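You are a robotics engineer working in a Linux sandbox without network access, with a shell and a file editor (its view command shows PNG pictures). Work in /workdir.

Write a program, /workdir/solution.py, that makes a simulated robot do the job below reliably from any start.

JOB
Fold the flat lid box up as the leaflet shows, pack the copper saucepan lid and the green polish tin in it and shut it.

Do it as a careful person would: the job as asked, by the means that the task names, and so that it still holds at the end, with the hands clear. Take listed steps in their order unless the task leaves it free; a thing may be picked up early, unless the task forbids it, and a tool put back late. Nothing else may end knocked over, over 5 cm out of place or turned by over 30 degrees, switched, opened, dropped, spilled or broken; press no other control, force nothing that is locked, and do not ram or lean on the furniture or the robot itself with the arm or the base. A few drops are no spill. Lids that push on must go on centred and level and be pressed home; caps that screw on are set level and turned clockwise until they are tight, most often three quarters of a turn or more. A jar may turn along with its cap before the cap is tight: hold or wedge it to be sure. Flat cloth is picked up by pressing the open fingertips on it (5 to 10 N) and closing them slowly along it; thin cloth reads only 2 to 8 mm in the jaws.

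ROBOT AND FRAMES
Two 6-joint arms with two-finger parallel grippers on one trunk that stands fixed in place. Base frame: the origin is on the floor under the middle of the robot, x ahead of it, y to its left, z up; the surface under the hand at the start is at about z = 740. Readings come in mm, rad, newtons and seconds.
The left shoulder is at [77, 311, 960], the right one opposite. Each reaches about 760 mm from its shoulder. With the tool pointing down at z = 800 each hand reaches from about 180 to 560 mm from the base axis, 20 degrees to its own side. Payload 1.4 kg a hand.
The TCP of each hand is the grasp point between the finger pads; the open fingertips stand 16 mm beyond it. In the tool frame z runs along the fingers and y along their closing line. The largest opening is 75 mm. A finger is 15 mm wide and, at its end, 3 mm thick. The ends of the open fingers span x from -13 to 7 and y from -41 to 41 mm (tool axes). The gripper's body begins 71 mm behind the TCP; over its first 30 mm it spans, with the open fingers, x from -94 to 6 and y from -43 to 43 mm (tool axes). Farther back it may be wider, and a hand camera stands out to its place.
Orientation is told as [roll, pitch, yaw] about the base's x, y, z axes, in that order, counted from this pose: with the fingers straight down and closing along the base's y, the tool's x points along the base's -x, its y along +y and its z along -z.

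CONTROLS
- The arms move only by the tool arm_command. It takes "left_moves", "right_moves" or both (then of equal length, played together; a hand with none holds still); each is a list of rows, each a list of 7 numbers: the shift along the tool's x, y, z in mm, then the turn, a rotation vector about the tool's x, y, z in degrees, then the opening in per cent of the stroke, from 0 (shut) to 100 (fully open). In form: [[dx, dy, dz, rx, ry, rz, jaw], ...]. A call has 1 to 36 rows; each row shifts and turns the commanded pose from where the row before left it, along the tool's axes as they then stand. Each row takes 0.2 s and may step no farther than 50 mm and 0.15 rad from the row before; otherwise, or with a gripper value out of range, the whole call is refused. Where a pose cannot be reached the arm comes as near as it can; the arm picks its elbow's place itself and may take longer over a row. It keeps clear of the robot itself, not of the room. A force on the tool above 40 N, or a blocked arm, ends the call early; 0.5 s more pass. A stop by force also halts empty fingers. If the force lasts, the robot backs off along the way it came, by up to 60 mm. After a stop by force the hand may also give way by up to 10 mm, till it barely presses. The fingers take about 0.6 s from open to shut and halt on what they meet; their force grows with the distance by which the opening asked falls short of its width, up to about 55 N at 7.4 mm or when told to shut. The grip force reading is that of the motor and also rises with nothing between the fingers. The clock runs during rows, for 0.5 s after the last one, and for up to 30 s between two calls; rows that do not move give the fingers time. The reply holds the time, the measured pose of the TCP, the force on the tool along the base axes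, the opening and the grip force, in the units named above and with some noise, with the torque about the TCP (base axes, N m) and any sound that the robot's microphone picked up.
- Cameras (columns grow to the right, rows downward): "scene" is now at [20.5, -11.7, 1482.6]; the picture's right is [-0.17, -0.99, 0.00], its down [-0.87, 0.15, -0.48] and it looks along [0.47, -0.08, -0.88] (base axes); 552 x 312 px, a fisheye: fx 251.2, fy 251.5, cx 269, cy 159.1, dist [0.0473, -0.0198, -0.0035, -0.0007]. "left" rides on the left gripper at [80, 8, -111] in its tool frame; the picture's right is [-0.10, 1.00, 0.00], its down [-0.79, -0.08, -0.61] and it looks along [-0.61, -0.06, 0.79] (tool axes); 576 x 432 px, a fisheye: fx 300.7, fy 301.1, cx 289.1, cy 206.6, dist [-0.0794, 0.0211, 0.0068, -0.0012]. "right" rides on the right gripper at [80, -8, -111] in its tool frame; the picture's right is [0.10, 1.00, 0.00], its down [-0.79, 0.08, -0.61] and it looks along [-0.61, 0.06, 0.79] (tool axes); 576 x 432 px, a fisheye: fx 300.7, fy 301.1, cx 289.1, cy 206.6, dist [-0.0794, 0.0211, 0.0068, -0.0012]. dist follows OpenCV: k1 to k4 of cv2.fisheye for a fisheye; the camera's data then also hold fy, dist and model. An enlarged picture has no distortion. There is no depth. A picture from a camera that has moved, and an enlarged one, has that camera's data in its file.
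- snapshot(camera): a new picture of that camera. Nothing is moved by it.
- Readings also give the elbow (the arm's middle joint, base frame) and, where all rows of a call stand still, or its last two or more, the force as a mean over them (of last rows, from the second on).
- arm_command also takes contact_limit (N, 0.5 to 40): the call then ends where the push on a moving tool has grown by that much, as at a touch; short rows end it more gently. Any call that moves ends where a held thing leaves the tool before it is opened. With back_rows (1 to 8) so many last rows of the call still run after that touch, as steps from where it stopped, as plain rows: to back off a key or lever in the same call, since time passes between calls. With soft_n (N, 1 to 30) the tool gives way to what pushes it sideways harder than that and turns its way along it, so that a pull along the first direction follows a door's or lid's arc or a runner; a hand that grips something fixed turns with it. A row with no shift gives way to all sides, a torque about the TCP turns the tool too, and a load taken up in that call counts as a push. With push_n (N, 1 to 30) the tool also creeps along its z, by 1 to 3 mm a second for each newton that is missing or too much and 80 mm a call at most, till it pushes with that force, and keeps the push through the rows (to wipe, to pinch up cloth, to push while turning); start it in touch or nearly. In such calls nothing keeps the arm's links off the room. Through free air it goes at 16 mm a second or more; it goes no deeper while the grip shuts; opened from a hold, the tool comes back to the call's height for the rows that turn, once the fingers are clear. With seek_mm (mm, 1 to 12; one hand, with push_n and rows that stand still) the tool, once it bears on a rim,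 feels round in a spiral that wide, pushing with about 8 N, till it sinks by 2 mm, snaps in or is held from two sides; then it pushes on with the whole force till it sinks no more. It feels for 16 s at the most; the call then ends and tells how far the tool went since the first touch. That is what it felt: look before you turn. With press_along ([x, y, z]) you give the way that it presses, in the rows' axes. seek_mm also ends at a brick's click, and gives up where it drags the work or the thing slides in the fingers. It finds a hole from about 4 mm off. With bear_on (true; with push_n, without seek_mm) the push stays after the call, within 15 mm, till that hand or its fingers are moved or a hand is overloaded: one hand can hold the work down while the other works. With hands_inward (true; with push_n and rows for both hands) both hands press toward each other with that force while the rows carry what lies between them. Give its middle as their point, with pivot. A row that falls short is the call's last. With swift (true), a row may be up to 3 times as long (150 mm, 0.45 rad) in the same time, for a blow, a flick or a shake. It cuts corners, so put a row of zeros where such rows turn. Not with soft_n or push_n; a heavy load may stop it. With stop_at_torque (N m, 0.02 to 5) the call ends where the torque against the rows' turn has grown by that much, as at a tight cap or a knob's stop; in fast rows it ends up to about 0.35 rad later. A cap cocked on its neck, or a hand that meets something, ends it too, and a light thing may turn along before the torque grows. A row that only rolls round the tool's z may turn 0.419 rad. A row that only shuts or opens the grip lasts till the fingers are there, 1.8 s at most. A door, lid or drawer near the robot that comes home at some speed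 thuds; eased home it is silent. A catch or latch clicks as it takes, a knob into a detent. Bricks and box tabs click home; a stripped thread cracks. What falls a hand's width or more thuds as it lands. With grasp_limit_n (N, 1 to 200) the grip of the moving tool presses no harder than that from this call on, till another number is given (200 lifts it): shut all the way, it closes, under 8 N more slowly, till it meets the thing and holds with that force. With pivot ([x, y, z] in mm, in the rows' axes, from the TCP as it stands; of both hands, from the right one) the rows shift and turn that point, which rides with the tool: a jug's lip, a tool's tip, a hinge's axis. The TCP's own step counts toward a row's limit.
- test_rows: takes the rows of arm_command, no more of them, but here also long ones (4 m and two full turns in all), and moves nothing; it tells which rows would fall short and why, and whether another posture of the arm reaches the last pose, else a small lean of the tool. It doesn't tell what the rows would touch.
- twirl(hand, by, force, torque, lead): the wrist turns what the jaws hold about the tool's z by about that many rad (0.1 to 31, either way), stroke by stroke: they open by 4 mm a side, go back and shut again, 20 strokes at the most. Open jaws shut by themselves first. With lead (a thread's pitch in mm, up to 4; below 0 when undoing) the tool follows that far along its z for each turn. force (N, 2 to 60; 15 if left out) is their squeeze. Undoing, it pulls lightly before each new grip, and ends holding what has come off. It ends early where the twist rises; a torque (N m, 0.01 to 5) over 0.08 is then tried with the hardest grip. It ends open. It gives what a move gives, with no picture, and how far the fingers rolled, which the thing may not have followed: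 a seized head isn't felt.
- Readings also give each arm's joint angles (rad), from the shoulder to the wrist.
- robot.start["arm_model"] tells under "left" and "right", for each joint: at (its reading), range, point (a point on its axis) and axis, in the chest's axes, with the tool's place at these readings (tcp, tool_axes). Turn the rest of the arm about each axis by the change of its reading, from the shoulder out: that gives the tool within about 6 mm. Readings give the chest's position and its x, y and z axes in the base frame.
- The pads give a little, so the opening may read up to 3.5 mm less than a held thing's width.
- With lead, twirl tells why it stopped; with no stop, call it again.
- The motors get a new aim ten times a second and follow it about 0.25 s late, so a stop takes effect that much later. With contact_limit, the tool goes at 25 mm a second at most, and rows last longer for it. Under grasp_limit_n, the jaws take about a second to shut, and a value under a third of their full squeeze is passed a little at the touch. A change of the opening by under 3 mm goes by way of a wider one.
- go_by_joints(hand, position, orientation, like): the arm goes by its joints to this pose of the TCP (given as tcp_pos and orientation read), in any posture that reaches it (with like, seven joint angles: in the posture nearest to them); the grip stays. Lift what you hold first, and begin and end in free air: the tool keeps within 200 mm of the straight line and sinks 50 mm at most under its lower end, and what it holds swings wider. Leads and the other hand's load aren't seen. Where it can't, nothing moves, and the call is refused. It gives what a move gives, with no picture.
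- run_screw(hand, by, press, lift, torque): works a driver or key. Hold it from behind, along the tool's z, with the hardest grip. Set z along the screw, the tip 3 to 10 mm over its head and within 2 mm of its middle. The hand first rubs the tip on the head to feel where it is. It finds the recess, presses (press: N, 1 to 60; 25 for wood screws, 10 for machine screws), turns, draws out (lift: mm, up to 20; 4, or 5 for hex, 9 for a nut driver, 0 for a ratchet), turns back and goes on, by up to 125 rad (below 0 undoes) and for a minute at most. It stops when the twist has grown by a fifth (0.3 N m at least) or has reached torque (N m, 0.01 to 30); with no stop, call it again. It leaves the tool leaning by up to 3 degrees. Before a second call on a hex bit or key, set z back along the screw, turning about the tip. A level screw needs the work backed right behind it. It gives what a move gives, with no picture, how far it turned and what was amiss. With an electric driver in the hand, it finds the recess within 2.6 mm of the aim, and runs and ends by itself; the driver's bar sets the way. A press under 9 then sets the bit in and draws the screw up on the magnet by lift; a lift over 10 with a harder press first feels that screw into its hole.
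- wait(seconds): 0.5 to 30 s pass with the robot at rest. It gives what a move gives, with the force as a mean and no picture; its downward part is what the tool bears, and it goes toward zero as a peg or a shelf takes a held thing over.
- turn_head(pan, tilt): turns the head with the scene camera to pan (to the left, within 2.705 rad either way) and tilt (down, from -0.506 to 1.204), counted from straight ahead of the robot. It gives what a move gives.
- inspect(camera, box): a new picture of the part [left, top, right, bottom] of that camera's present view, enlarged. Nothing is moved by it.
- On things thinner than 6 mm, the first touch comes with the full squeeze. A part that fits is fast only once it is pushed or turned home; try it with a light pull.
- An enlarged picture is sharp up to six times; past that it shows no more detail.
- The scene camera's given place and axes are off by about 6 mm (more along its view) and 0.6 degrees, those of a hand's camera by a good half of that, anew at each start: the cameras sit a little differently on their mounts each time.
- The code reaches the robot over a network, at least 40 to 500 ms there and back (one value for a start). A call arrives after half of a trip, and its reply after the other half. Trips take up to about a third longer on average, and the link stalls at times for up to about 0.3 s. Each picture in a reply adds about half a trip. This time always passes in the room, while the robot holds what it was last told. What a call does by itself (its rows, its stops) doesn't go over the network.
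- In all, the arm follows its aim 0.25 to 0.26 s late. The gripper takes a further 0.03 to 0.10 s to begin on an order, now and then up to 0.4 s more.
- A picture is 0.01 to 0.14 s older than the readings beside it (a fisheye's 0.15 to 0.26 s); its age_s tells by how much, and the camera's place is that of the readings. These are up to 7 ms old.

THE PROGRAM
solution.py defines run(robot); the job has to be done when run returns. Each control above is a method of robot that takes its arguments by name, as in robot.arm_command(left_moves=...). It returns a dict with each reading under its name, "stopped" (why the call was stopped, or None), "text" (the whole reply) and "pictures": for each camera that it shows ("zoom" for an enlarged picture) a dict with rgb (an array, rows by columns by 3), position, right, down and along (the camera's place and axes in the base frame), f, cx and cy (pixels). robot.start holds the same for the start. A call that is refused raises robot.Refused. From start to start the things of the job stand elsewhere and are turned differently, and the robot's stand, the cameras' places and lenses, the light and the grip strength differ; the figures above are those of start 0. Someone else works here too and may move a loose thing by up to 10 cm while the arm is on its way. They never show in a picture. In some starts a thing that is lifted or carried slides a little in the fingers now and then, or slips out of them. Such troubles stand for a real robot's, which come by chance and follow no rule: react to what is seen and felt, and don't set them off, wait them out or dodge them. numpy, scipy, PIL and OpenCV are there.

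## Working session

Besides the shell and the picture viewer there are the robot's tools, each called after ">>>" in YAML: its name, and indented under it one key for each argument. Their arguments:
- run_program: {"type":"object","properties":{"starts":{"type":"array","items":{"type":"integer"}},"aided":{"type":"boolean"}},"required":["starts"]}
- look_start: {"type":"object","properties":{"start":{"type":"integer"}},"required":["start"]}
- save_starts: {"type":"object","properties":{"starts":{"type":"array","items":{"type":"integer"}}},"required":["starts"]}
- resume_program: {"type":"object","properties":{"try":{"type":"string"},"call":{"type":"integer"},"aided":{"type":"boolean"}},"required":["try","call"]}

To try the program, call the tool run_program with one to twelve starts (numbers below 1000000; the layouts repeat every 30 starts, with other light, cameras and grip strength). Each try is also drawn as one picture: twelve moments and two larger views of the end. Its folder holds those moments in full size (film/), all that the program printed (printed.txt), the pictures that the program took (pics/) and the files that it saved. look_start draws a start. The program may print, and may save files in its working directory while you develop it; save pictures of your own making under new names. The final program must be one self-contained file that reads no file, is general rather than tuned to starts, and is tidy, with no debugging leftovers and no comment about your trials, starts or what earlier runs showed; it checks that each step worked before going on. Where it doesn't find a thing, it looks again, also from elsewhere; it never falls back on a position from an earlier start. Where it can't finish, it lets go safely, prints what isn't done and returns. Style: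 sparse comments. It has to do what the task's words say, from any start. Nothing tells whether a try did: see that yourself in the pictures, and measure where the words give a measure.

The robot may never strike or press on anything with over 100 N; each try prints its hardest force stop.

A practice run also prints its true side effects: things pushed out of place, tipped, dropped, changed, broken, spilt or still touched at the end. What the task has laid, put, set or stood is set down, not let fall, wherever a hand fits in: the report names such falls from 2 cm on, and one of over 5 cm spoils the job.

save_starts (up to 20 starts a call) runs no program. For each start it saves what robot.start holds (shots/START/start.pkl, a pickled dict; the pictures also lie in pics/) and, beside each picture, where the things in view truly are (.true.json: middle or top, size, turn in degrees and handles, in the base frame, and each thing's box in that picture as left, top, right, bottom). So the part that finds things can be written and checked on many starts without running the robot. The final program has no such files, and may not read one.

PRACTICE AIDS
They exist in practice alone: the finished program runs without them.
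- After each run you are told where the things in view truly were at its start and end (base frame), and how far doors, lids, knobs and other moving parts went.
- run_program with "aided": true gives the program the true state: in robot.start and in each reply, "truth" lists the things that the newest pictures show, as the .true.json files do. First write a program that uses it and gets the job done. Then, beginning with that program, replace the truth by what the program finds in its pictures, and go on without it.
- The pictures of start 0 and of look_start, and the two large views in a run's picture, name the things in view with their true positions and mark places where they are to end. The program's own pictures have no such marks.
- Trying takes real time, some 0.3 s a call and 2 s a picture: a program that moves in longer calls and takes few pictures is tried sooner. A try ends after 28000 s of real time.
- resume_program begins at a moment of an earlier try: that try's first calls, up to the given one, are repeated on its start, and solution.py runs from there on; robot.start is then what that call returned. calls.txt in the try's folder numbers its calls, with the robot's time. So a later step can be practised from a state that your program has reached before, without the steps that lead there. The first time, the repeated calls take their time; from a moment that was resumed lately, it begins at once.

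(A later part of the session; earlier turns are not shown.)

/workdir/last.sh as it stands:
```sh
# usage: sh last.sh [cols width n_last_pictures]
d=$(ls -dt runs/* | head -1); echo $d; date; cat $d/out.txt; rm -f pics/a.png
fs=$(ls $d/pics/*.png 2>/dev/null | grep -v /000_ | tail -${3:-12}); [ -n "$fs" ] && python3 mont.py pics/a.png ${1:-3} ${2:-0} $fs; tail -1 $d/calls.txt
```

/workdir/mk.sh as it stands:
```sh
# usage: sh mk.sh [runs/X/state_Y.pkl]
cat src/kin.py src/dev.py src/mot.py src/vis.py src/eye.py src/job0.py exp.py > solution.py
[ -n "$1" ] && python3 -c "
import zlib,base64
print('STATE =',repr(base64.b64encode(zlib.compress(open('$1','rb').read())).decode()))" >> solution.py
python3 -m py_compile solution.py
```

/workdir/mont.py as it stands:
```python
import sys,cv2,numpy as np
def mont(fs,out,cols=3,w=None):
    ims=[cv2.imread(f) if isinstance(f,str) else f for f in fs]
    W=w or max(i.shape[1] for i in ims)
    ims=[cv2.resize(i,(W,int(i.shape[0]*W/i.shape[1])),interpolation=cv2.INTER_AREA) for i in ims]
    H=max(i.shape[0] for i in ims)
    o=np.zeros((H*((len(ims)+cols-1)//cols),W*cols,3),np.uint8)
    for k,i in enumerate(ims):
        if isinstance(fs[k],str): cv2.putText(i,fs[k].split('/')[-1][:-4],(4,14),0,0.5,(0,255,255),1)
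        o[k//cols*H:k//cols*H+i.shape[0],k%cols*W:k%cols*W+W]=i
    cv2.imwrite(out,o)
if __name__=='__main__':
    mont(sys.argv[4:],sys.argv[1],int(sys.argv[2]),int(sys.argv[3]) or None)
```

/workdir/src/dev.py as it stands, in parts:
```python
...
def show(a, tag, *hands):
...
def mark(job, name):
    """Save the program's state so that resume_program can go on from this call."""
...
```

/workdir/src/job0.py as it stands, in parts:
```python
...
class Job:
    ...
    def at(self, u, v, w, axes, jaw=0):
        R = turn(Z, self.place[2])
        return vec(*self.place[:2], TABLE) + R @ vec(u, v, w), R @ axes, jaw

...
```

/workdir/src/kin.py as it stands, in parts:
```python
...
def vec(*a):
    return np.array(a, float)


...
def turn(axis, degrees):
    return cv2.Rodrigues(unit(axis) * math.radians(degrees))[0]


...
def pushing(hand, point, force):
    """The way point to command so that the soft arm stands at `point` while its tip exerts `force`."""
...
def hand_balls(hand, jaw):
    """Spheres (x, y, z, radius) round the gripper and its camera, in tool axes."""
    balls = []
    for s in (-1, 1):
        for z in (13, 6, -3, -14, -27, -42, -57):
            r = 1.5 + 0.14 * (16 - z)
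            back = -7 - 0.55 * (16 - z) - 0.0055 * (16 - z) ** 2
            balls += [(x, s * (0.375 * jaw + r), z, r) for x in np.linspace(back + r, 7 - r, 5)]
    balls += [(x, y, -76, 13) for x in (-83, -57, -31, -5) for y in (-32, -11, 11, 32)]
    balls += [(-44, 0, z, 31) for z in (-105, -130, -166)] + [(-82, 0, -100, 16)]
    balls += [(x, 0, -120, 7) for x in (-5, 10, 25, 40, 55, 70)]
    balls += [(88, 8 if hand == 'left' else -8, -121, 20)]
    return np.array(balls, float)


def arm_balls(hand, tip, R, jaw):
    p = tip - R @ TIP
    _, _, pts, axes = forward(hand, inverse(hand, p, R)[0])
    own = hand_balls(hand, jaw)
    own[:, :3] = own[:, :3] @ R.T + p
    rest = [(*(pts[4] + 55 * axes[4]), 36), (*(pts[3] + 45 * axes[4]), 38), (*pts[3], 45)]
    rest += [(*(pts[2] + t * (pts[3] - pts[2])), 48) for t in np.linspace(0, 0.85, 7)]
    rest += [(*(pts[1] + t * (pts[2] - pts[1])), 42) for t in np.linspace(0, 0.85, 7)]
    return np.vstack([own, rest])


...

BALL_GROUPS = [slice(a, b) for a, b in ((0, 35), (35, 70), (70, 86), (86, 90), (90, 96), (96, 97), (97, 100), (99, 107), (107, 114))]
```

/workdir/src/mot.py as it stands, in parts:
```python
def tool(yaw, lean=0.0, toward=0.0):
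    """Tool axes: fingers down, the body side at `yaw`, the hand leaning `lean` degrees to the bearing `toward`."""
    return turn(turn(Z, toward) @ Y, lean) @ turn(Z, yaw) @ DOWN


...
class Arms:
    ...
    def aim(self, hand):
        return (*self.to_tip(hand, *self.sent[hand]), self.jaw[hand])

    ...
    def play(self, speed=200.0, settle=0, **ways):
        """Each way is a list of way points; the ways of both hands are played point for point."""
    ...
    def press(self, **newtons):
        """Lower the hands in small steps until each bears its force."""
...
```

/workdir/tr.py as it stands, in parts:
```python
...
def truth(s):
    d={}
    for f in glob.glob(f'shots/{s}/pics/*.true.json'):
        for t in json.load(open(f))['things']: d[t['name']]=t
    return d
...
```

```bash
cd /workdir && python3 - <<'E'
s=open('src/kin.py').read()
s=s.replace("rest = [(*(pts[4] + 55 * axes[4]), 36), (*(pts[3] + 45 * axes[4]), 38), (*pts[3], 45)]","rest = [(*(pts[4] - 66 * axes[4]), 38), (*(0.4 * pts[4] + 0.6 * pts[3] - 15 * axes[4]), 45), (*pts[3], 45)]")
s=s.replace("for y in (-32, -11, 11, 32)]\n","for y in (-32, -11, 11, 32)]\n    balls += [(-50, s * (y - 0.375 * jaw), -89, 8) for s in (-1, 1) for y in (60, 78)]\n")
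s=s.replace("((0, 35), (35, 70), (70, 86), (86, 90), (90, 96), (96, 97), (97, 100), (99, 107), (107, 114))","((0, 35), (35, 70), (70, 90), (90, 94), (94, 100), (100, 101), (101, 104), (103, 111), (111, 118))")
open('src/kin.py','w').write(s)
E
cat > src/job1.py <<'E'

    def push(self, hand, point, force):
        return pushing(hand, point, turn(Z, self.place[2]) @ vec(*force))

    def hold(self, hand, u, v, axes, newtons=15):
        spot = self.at(u, v, 3, axes)
        self.arms.play(**{hand: [self.at(u, v, w, axes) for w in (100, 20, 11, 6, 3)] + [self.push(hand, spot, (0, 0, -newtons * k)) for k in (0.3, 0.6, 0.9)]})
        self.arms.press(**{hand: newtons})
        self.held = spot
        show(self.arms, 'hold', hand)

    def release(self, hand):
        p, R, j = self.held
        self.arms.play(**{hand: [(p + 3 * Z, R, j), (p + 100 * Z, R, j)]})

    def true_place(self):
        c = self.robot.truth['flat lid box']; self.place = vec(*c['centre'][:2], c['yaw'])

    def prise(self, hand, edge, bearing, axes, rolls):
        """Pinch a flat edge against a fingertip that presses the card down, and roll it up off the table."""
        a, out = self.arms, turn(Z, bearing) @ X

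        def pose(roll, width, lift, jaw):
            S = turn(np.cross(out, Z), roll)
            p = vec(*edge, 3 + lift + 3 * math.sin(math.radians(roll))) - (68.5 - (75 - width) / 2 + 6 * (roll > 0)) * out + S @ out * width / 2
            return self.at(*p, S @ axes, jaw)
        a.play(**{hand: [pose(-2.5, 75, lift, 100) for lift in (80, 20, 10, 5, 1, -3, -6)]})
        a.press(**{hand: 18})
        lift = a.aim(hand)[0][2] - pose(-2.5, 75, 0, 0)[0][2]
        for roll in rolls:
            a.play(settle=1, grasp_limit_n=13, **{hand: [pose(-2.5, 75, lift, 40)]})
            width = a.now[hand + '_opening']; show(a, 'grip', hand)
            a.play(settle=8, **{hand: [pose(r, width, lift + 1, 40) for r in np.linspace(3, roll, 4)]})
            show(a, ('rolled', a.now[hand + '_gripper_force']), hand)
            a.play(**{hand: [pose(roll / 2, width, lift + 1, 40), pose(0, width, lift, 40), pose(-2.5, 75, lift, 100)]}); show(a, 'back', hand)
        a.play(**{hand: [pose(-2.5, 75, 3, 100), pose(-2.5, 75, 80, 100)]})
E
sed -i 's#src/job0.py exp.py#src/job0.py src/job1.py exp.py#' mk.sh
cat > exp.py <<'E'


def go(job, a, robot):
    W = job.at
    h = 'right'
    for s in (1, -1):
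        job.true_place()
        job.prise(h, (157 * s, -40), 90 - 90 * s, tool(90, 6, -90), (12,) if s > 0 else (12, 16))
        job.true_place()
        job.hold('left', -20 * s, 60, tool(-80, 25, 90))
        def P(du, w, jaw, force=(0, 0)):
            return job.push(h, W(s * (101.5 + du - jaw * 0.375), -50, w + jaw * 0.02, turn(Y, 3 * s) @ tool(90, 12, -90), jaw), (s * force[0], 0, force[1]))
        def arc(th, r=55.5, jaw=100, push=6, lag=5):
            c, n = math.cos(math.radians(th)), math.sin(math.radians(th))
            up = min(4, th / 8)
            return P(r * c, r * n - lag + 3, jaw, (-push * c - up * n, up * c))
        a.play(right=[P(66, w, 100) for w in (80, 20, 10, 6, 4)]); show(a, 'down', h)
        a.play(right=[P(55, 4, 100), P(55, 4, 100, (-6, 0))]); show(a, 'in', h)
        a.play(right=[arc(t) for t in (12, 20, 28, 35)]); show(a, 35, h)
        a.play(right=[arc(*t) for t in ((50, 55, 80, 5), (70, 53, 55, 3), (90, 50, 30, 0))]); show(a, 90, h)
        a.play(right=[arc(t, 44, 30, 0, 0) for t in (105, 120, 135, 142)], settle=18); show(a, 140, h)
        a.play(right=[P(0, 50, 30), P(25, 60, 30), P(25, 100, 100)]); show(a, 'free', h)
        job.release('left')
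        mark(job, f'side{s}')
E
sh mk.sh runs/012_start21/state_cal.pkl
```

```text
(no output)
```

>>> resume_program:
  try: "012_start21"
  call: 32
  aided: true

```text
start 21: the program ran to its end; ended at 71 s after 9 calls; force stops 0; side effects: lid box is still touched; picture: runs/028_start21/film.png
truly, at the start (base frame, mm): flat lid box middle [379.0, -1.0, 741.0], turned -12.0 degrees; copper saucepan lid middle [353.0, 476.0, 755.0], turned -112.0 degrees; flat lid box inside top [380.0, 1.0, 743.0], turned -12.0 degrees; green polish tin middle [512.0, -229.0, 749.0], turned -179.0 degrees; flat lid box inner wall middle [344.0, -173.0, 741.0], turned to -0.0 degrees (shut 90.0, open 0.0); flat lid box wall top middle [350.0, -143.0, 741.0], turned to -0.0 degrees (shut 90.0, open 0.0); flat lid box left lid wing middle [309.0, 245.0, 741.0], turned to 0.0 degrees (shut 90.0, open 0.0); flat lid box lid flap middle [445.0, 320.0, 741.0], turned to 0.0 degrees (shut 90.0, open 0.0); flat lid box front wall middle [357.0, -113.0, 741.0], turned to -0.0 degrees (shut 90.0, open 0.0); flat lid box left front ear middle [230.0, -85.0, 741.0], turned to -0.0 degrees (shut 90.0, open 0.0); flat lid box right front ear middle [483.0, -137.0, 741.0], turned to -0.0 degrees (shut 90.0, open 0.0); flat lid box lid middle [424.0, 218.0, 741.0], turned to 0.0 degrees (shut 90.0, open 0.0); flat lid box left back ear middle [276.0, 135.0, 741.0], turned to 0.0 degrees (shut 90.0, open 0.0)
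truly, at the end (base frame, mm): flat lid box middle [382.0, -2.0, 741.0], turned -11.0 degrees; copper saucepan lid middle [353.0, 476.0, 755.0], turned -112.0 degrees; flat lid box inside top [382.0, 0.0, 743.0], turned -11.0 degrees; green polish tin middle [512.0, -229.0, 749.0], turned -179.0 degrees; flat lid box back wall middle [404.0, 110.0, 742.0], turned to 0.0 degrees (shut 90.0, open 0.0); flat lid box right side middle [508.0, -27.0, 743.0], turned to 2.6 degrees (shut 90.0, open 0.0); flat lid box right front ear middle [486.0, -138.0, 743.0], turned to 0.0 degrees (shut 90.0, open 0.0); flat lid box left back ear middle [277.0, 134.0, 742.0], turned to 0.1 degrees (shut 90.0, open 0.0); flat lid box left side middle [255.0, 23.0, 742.0], turned to 0.0 degrees (shut 90.0, open 0.0); flat lid box right back ear middle [530.0, 83.0, 743.0], turned to 0.0 degrees (shut 90.0, open 0.0); flat lid box lid middle [426.0, 217.0, 742.0], turned to -0.0 degrees (shut 90.0, open 0.0); flat lid box front wall middle [359.0, -114.0, 742.0], turned to 0.0 degrees (shut 90.0, open 0.0); flat lid box left lid wing middle [310.0, 244.0, 742.0], turned to -0.0 degrees (shut 90.0, open 0.0); flat lid box wall top middle [353.0, -144.0, 742.0], turned to -0.0 degrees (shut 90.0, open 0.0); flat lid box inner wall middle [347.0, -174.0, 742.0], turned to -0.0 degrees (shut 90.0, open 0.0); flat lid box right lid wing middle [542.0, 197.0, 742.0], turned to 0.1 degrees (shut 90.0, open 0.0)
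truly, parts that move: flat lid box inner wall turns from 90 (shut) to 0 (open) degrees: -0 at the start, -0 to -0 on the way, -0 at the end; flat lid box wall top turns from 90 (shut) to 0 (open) degrees: -0 at the start, -0 to -0 on the way, -0 at the end; flat lid box left lid wing turns from 90 (shut) to 0 (open) degrees: 0 at the start, 0 to 0 on the way, -0 at the end; flat lid box lid flap turns from 90 (shut) to 0 (open) degrees: 0 at the start, 0 to 0 on the way, 0 at the end; flat lid box front wall turns from 90 (shut) to 0 (open) degrees: -0 at the start, -0 to -0 on the way, 0 at the end; flat lid box left front ear turns from 90 (shut) to 0 (open) degrees: -0 at the start, -0 to -0 on the way, 0 at the end; flat lid box right front ear turns from 90 (shut) to 0 (open) degrees: -0 at the start, -0 to -0 on the way, 0 at the end; flat lid box lid turns from 90 (shut) to 0 (open) degrees: 0 at the start, 0 to 0 on the way, -0 at the end
```

```bash
cd /workdir && sh last.sh
```

```text
runs/028_start21
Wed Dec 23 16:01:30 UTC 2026
37 grip r at [122.8 -42 -0.5] o65 err [1 -0 13] F [-2 -1 18]  | 382,-2,0 y-11 t0 
38 ('rolled', 0.1) r at [121.4 -41.1 7.2] o40 err [6 1 10] F [1 3 14]  | 382,-2,1 y-11 t0 S+=3
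39 back r at [137.2 -39.8 1.4] o75 err [16 2 14] F [-0 -3 18]  | 383,-2,1 y-11 t0 S+=2
<run_path>.Stopped: left hand out of reach, approached as far as the arm can: row 21 (row 21: the arm would meet the other arm; short by 5.0 mm and 0.017 rad)
 [230, 659, 620, 300]
41 crash l at [-19.2 60.2 7.3] o0 err [0 0 0] F [0 -1 2] r at [126.1 -42.9 80.5] o75 err [4 -1 -1] F [1 2 -1] gap15 | 382,-2,0 y-11 t0 S+=3
== MARK end call 41 time 71.4 | 382,-2,0 y-11 t0 S+=3
real time 23.99402666091919 calls 41
41 71.4 s arm_command
```

```bash
cd /workdir && ls && wc -l src/* && cat mk.sh last.sh
```

```text
__pycache__
an1.py
an2.py
an3.py
an3b.py
an4.py
cal.pkl
cam.py
exp.py
exp_pinch.py
last.sh
mk.sh
mont.py
ortho.py
pics
plan.py
runs
shots
solution.py
src
start0
t.py
t2.py
t3.py
tr.py
   92 src/dev.py
  154 src/eye.py
   46 src/job0.py
   36 src/job1.py
  144 src/kin.py
   79 src/mot.py
   26 src/mot0.py
   98 src/vis.py
  675 total
# usage: sh mk.sh [runs/X/state_Y.pkl]
cat src/kin.py src/dev.py src/mot.py src/vis.py src/eye.py src/job0.py src/job1.py exp.py > solution.py
[ -n "$1" ] && python3 -c "
import zlib,base64
print('STATE =',repr(base64.b64encode(zlib.compress(open('$1','rb').read())).decode()))" >> solution.py
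python3 -m py_compile solution.py
# usage: sh last.sh [cols width n_last_pictures]
d=$(ls -dt runs/* | head -1); echo $d; date; cat $d/out.txt; rm -f pics/a.png
fs=$(ls $d/pics/*.png 2>/dev/null | grep -v /000_ | tail -${3:-12}); [ -n "$fs" ] && python3 mont.py pics/a.png ${1:-3} ${2:-0} $fs; tail -1 $d/calls.txt
```

```bash
cd /workdir && cat src/kin.py src/dev.py src/mot.py
```

```text
import math

import cv2
import numpy as np
from scipy.optimize import least_squares
from scipy.spatial.transform import Rotation as Rot

TABLE = 740.0
HANDS = ('left', 'right')
DOWN = np.diag([-1.0, 1.0, -1.0])
TIP = np.array([0.0, 0.0, 16.0])
STIFFNESS = np.array([200e3, 300e3, 250e3, 20e3, 13e3, 12e3])
LIMITS = np.array([[-2.58, 3.02], [-1.536, 2.059], [0.035, 3.054], [-1.536, 1.536], [0.035, 3.107], [-2.059, 2.059]])


def vec(*a):
    return np.array(a, float)


def unit(v):
    v = np.asarray(v, float)
    return v / np.linalg.norm(v)


def turn(axis, degrees):
    return cv2.Rodrigues(unit(axis) * math.radians(degrees))[0]


def spin(v):
    return cv2.Rodrigues(np.asarray(v, float))[0]


def rotvec(R):
    return Rot.from_matrix(R).as_rotvec()


X, Y, Z = np.eye(3)


def wrap(a):
    return (a + math.pi) % (2 * math.pi) - math.pi


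def arm_base(hand):
    return vec(60, 300 if hand == 'left' else -300, 960)


def inverse(hand, p, R):
    """Joint angles (right-arm signs) for a TCP pose, and the spare reach in mm."""
    w = p - 166.5 * R[:, 2] - 44.0 * R[:, 0] - arm_base(hand)
    q1 = math.atan2(w[1], w[0])
    out, side = vec(math.cos(q1), math.sin(q1), 0), vec(-math.sin(q1), math.cos(q1), 0)
    pitch = math.atan2(R[:, 2] @ out, R[2, 2]) % (2 * math.pi)
    q5 = math.acos(np.clip(R[:, 2] @ side, -1, 1))
    r, h = w @ out - 20 - 73.8 * math.sin(pitch), w[2] - 73.8 * math.cos(pitch)
    d = math.hypot(r, h)
    bend = math.acos(np.clip((d * d - 264 ** 2 - 252.2 ** 2) / (2 * 264 * 252.2), -1, 1))
    q2 = math.atan2(r, h) - math.atan2(252.2 * math.sin(bend), 264 + 252.2 * math.cos(bend))
    q3 = bend + 0.2402
    axis5 = math.cos(pitch) * out - math.sin(pitch) * Z
    q6 = math.atan2(-axis5 @ R[:, 1], axis5 @ R[:, 0])
    return vec(q1, q2, q3, wrap(pitch - q2 - q3), q5, q6), 516.2 - d


def forward(hand, q):
    """TCP pose, joint points and joint axes."""
    out, side = vec(math.cos(q[0]), math.sin(q[0]), 0), vec(-math.sin(q[0]), math.cos(q[0]), 0)

    def ray(a):
        return math.sin(a) * out + math.cos(a) * Z
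    pitch = q[1] + q[2] + q[3]
    pts = [arm_base(hand)]
    for step in (20 * out, 264 * ray(q[1]), 252.2 * ray(q[1] + q[2] - 0.2402), 73.8 * ray(pitch), 0 * Z):
        pts.append(pts[-1] + step)
    axis5 = ray(pitch + math.pi / 2)
    z = math.sin(q[4]) * ray(pitch) + math.cos(q[4]) * side
    x = math.cos(q[5]) * axis5 + math.sin(q[5]) * np.cross(z, axis5)
    R = np.column_stack([x, np.cross(z, x), z])
    return pts[-1] + 166.5 * z + 44.0 * x, R, np.array(pts), np.array([Z, side, side, side, axis5, z])


def joints_of(reply, hand):
    q = np.delete(np.array(reply[hand + '_joint angles'], float), 2)
    if hand == 'left':
        q[0], q[4], q[5] = -q[0], math.pi - q[4], -q[5]
    return q


def pose_of(reply, hand):
    R = Rot.from_euler('xyz', reply[hand + '_orientation']).as_matrix() @ DOWN
    return np.array(reply[hand + '_tcp_pos'], float), R


def true_pose(hand, p, R, error):
    """Where a TCP read at (p, R) is, given six joint offsets and a shift, and the sag of the wrist."""
    q = inverse(hand, p, R)[0]
    p0, R0, pts, axes = forward(hand, q)
    weight = pts[4] + 63 * R0[:, 2]
    sag = [k * np.cross(weight - pts[j], -Z) @ axes[j] for j, k in enumerate((0, 0, 0, 1.1e-4, 1.4e-4, 0))]
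    p1, R1, _, _ = forward(hand, q + error[:6] + sag)
    return p + p1 - p0 + error[6:9], R1 @ R0.T @ R


def pushing(hand, point, force):
    """The way point to command so that the soft arm stands at `point` while its tip exerts `force`."""
    tip, R, jaw = point
    q = inverse(hand, tip - R @ TIP, R)[0]
    p0, R0, pts, axes = forward(hand, q)
    p1, R1, _, _ = forward(hand, q + (np.cross(tip - pts, force) * axes).sum(1) / STIFFNESS)
    return tip + p1 + R1 @ TIP - p0 - R0 @ TIP, R1 @ R0.T @ R, jaw


def hand_balls(hand, jaw):
    """Spheres (x, y, z, radius) round the gripper and its camera, in tool axes."""
    balls = []
    for s in (-1, 1):
        for z in (13, 6, -3, -14, -27, -42, -57):
            r = 1.5 + 0.14 * (16 - z)
            back = -7 - 0.55 * (16 - z) - 0.0055 * (16 - z) ** 2
            balls += [(x, s * (0.375 * jaw + r), z, r) for x in np.linspace(back + r, 7 - r, 5)]
    balls += [(x, y, -76, 13) for x in (-83, -57, -31, -5) for y in (-32, -11, 11, 32)]
    balls += [(-50, s * (y - 0.375 * jaw), -89, 8) for s in (-1, 1) for y in (60, 78)]
    balls += [(-44, 0, z, 31) for z in (-105, -130, -166)] + [(-82, 0, -100, 16)]
    balls += [(x, 0, -120, 7) for x in (-5, 10, 25, 40, 55, 70)]
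    balls += [(88, 8 if hand == 'left' else -8, -121, 20)]
    return np.array(balls, float)


def arm_balls(hand, tip, R, jaw):
    p = tip - R @ TIP
    _, _, pts, axes = forward(hand, inverse(hand, p, R)[0])
    own = hand_balls(hand, jaw)
    own[:, :3] = own[:, :3] @ R.T + p
    rest = [(*(pts[4] - 66 * axes[4]), 38), (*(0.4 * pts[4] + 0.6 * pts[3] - 15 * axes[4]), 45), (*pts[3], 45)]
    rest += [(*(pts[2] + t * (pts[3] - pts[2])), 48) for t in np.linspace(0, 0.85, 7)]
    rest += [(*(pts[1] + t * (pts[2] - pts[1])), 42) for t in np.linspace(0, 0.85, 7)]
    return np.vstack([own, rest])


def gap(a, b):
    return (np.linalg.norm(a[:, None, :3] - b[None, :, :3], axis=2) - a[:, None, 3] - b[None, :, 3]).min()


BALL_GROUPS = [slice(a, b) for a, b in ((0, 35), (35, 70), (70, 90), (90, 94), (94, 100), (100, 101), (101, 104), (103, 111), (111, 118))]


import pickle, time as _time
np.set_printoptions(precision=1, suppress=True, linewidth=200)
_OUT = open('out.txt', 'w')
SHORT = {'left side': 'S-', 'right side': 'S+', 'left front ear': 'FE-', 'right front ear': 'FE+', 'left back ear': 'BE-', 'right back ear': 'BE+', 'front wall': 'FW', 'wall top': 'WT', 'inner wall': 'IW', 'back wall': 'BW', 'lid': 'LID', 'left lid wing': 'W-', 'right lid wing': 'W+', 'lid flap': 'FL'}


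def say(*a):
    print(*a, file=_OUT, flush=True)


class Logged:
    def __init__(self, robot):
        self._r = robot; self.start = robot.start; self.Refused = robot.Refused; self.log = []; self.n = 0; self.t0 = _time.time()
        self.truth = {}; self.take(robot.start)

    def take(self, r):
        self.fresh = {t['name']: t for t in r.get('truth') or []}
        self.truth.update(self.fresh)

    def __getattr__(self, name):
        def f(**kw):
            r = getattr(self._r, name)(**kw)
            self.n += 1
            self.take(r)
            self.log.append((name, kw, {k: v for k, v in r.items()}))
            if name in ('arm_command', 'go_by_joints', 'wait'):
                extra = r['text'].split('head pan, tilt')[-1].split('\n')[1:]
                extra += [f'{k}: {v}' for k, v in r.items() if 'sound' in k or 'heard' in k]
                if extra: say('   !', self.n, ' | '.join(extra)[:300])
            return r
        return f

    def angles(self):
        b = self.truth.get('flat lid box', {})
        return (f"| {b['centre'][0]:.0f},{b['centre'][1]:.0f},{b['centre'][2] - 741:.0f} y{b['yaw']:.0f} t{b['tilt']} " if b else '') + ' '.join(f"{s}={self.fresh['flat lid box ' + n]['now']:.0f}" for n, s in SHORT.items() if abs(self.fresh.get('flat lid box ' + n, {}).get('now', 0)) > 1.5)

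    def save(self):
        pickle.dump(self.log, open('log.pkl', 'wb'))
        say('real time', _time.time() - self.t0, 'calls', self.n)


def show(a, tag, *hands):
    s = ''
    b = a.robot.truth.get('flat lid box'); place = vec(*b['centre'][:2], b['yaw']) if b else JOB[0].place
    for h in hands:
        p, R = a.tip(h); B = turn(Z, place[2]).T
        s += f" {h[0]} at {B @ (p - vec(*place[:2], TABLE))} o{a.now[h + '_opening']:.0f} err {(B @ (p - a.aim(h)[0])).round()} F {(B @ a.now[h + '_ft_force']).round()}"
    g = gap(*[arm_balls(h, *a.aim(h)) for h in HANDS])
    say(a.robot.n, tag, ' '.join(s.replace('. ', ' ').replace('.]', ']').replace('[ ', '[').split()), f'gap{g:.0f}' if g < 60 else '', a.robot.angles())


JOB = []


def mark(job, name):
    """Save the program's state so that resume_program can go on from this call."""
    strip = lambda o: {k: v for k, v in vars(o).items() if k not in ('robot', 'arms', 'eyes', 'picture')}
    strip0 = strip
    strip = lambda o: {k: ('OBJ', type(v).__name__, {a: (b * 0 if a in ('rgb', 'hidden') else b) for a, b in vars(v).items()}) if type(v).__name__ in ('Camera', 'Box') else v for k, v in strip0(o).items()}
    pickle.dump((strip(job), strip(job.arms), strip(job.eyes), job.robot.n, job.robot.truth), open(f'state_{name}.pkl', 'wb'))
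    say('== MARK', name, 'call', job.robot.n, 'time', job.arms.now['time'], job.robot.angles())


def restore(robot, blob):
    import base64, zlib
    j, a, e, robot.n, t = pickle.loads(zlib.decompress(base64.b64decode(blob)))
    j, a, e = [{k: _obj(v) for k, v in d.items()} for d in (j, a, e)]
    robot.truth = {**t, **robot.truth}
    job, arms, eyes = Job.__new__(Job), Arms.__new__(Arms), Eyes.__new__(Eyes)
    vars(job).update(j, robot=robot, arms=arms, eyes=eyes); vars(arms).update(a, robot=robot); vars(eyes).update(e, robot=robot, arms=arms)
    return job


def _obj(v):
    if not (isinstance(v, tuple) and v and isinstance(v[0], str) and v[0] == 'OBJ'): return v
    k = globals()[v[1]]; c = k.__new__(k); vars(c).update(v[2]); return c


def run(robot):
    import traceback
    robot = Logged(robot); job = None
    try:
        job = restore(robot, STATE) if 'STATE' in globals() else Job(robot)
        JOB.append(job); go(job, job.arms, robot)
    except Exception:
        say(''.join(traceback.format_exc().splitlines(True)[-1:]), [f.lineno for f in traceback.extract_tb(__import__('sys').exc_info()[2])])
        if job: show(job.arms, 'crash', *HANDS)
    finally:
        if job: mark(job, 'end')
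        robot.save()


def tool(yaw, lean=0.0, toward=0.0):
    """Tool axes: fingers down, the body side at `yaw`, the hand leaning `lean` degrees to the bearing `toward`."""
    return turn(turn(Z, toward) @ Y, lean) @ turn(Z, yaw) @ DOWN


class Stopped(Exception):
    """A move ended early."""


class Arms:
    """Turns way points (fingertip, tool axes, jaw) into rows and keeps track of the commanded poses."""

    def __init__(self, robot):
        self.robot = robot
        self.error = {h: np.zeros(9) for h in HANDS}
        self.now = robot.wait(seconds=0.5)
        self.sent = {h: pose_of(self.now, h) for h in HANDS}
        self.jaw = {h: min(100.0, self.now[h + '_opening'] / 0.75) for h in HANDS}

    def to_tip(self, hand, p, R):
        p, R = true_pose(hand, p, R, self.error[hand])
        return p + R @ TIP, R

    def to_reading(self, hand, tip, axes):
        p, R = tip - axes @ TIP, axes
        for _ in range(3):
            got, S = true_pose(hand, p, R, self.error[hand])
            p, R = p + tip - axes @ TIP - got, axes @ S.T @ R
        return p, Rot.from_matrix(R).as_matrix()

    def tip(self, hand):
        return self.to_tip(hand, *pose_of(self.now, hand))

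    def aim(self, hand):
        return (*self.to_tip(hand, *self.sent[hand]), self.jaw[hand])

    def shifted(self, hand, by, jaw=None):
        p, R, j = self.aim(hand)
        return p + by, R, j if jaw is None else jaw

    def play(self, speed=200.0, settle=0, **ways):
        """Each way is a list of way points; the ways of both hands are played point for point."""
        options = {k: ways.pop(k) for k in list(ways) if k not in HANDS}
        track = {h: [self.aim(h)] for h in ways}
        for i in range(max(map(len, ways.values()))):
            legs, n = {}, 1
            for h, way in ways.items():
                p0, R0, j0 = track[h][-1]
                p, R, j = way[min(i, len(way) - 1)]
                legs[h] = p0, R0, j0, p - p0, rotvec(R0.T @ R), j - j0
                n = max(n, np.linalg.norm(p - p0) / (0.2 * speed), np.linalg.norm(legs[h][4]) / (0.4 if options.get('swift') else 0.135), abs(j - j0) / 35)
            n = math.ceil(n - 1e-3)
            for h, (p0, R0, j0, dp, dr, dj) in legs.items():
                track[h] += [(p0 + dp * k / n, R0 @ spin(dr * k / n), j0 + dj * k / n) for k in range(1, n + 1)]
        track = {h: t[1:] + t[-1:] * settle for h, t in track.items()}
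        for first in range(0, max(map(len, track.values())), 36):
            rows = {h + '_moves': [self.row(h, *point) for point in t[first:first + 36]] for h, t in track.items()}
            self.now = self.robot.arm_command(**rows, **options)
            trouble = self.now['stopped'] or next((s for s in self.now['text'].split('\n') if 'out of reach' in s), None)
            if trouble:
                self.sent.update({h: pose_of(self.now, h) for h in ways})
                raise Stopped(trouble)

    def row(self, hand, tip, axes, jaw):
        p0, R0 = self.sent[hand]
        p, R = self.sent[hand] = self.to_reading(hand, tip, axes)
        self.jaw[hand] = min(100.0, max(0.0, jaw))
        return [float(x) for x in (*R0.T @ (p - p0), *np.degrees(rotvec(R0.T @ R)), self.jaw[hand])]

    def press(self, **newtons):
        """Lower the hands in small steps until each bears its force."""
        for _ in range(15):
            lack = {h: want - self.now[h + '_ft_force'][2] for h, want in newtons.items()}
            ways = {h: [self.shifted(h, -Z * min(3.5, 1 + f / 3))] for h, f in lack.items() if f > 0.5}
            if not ways:
                return
            self.play(**ways)
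```

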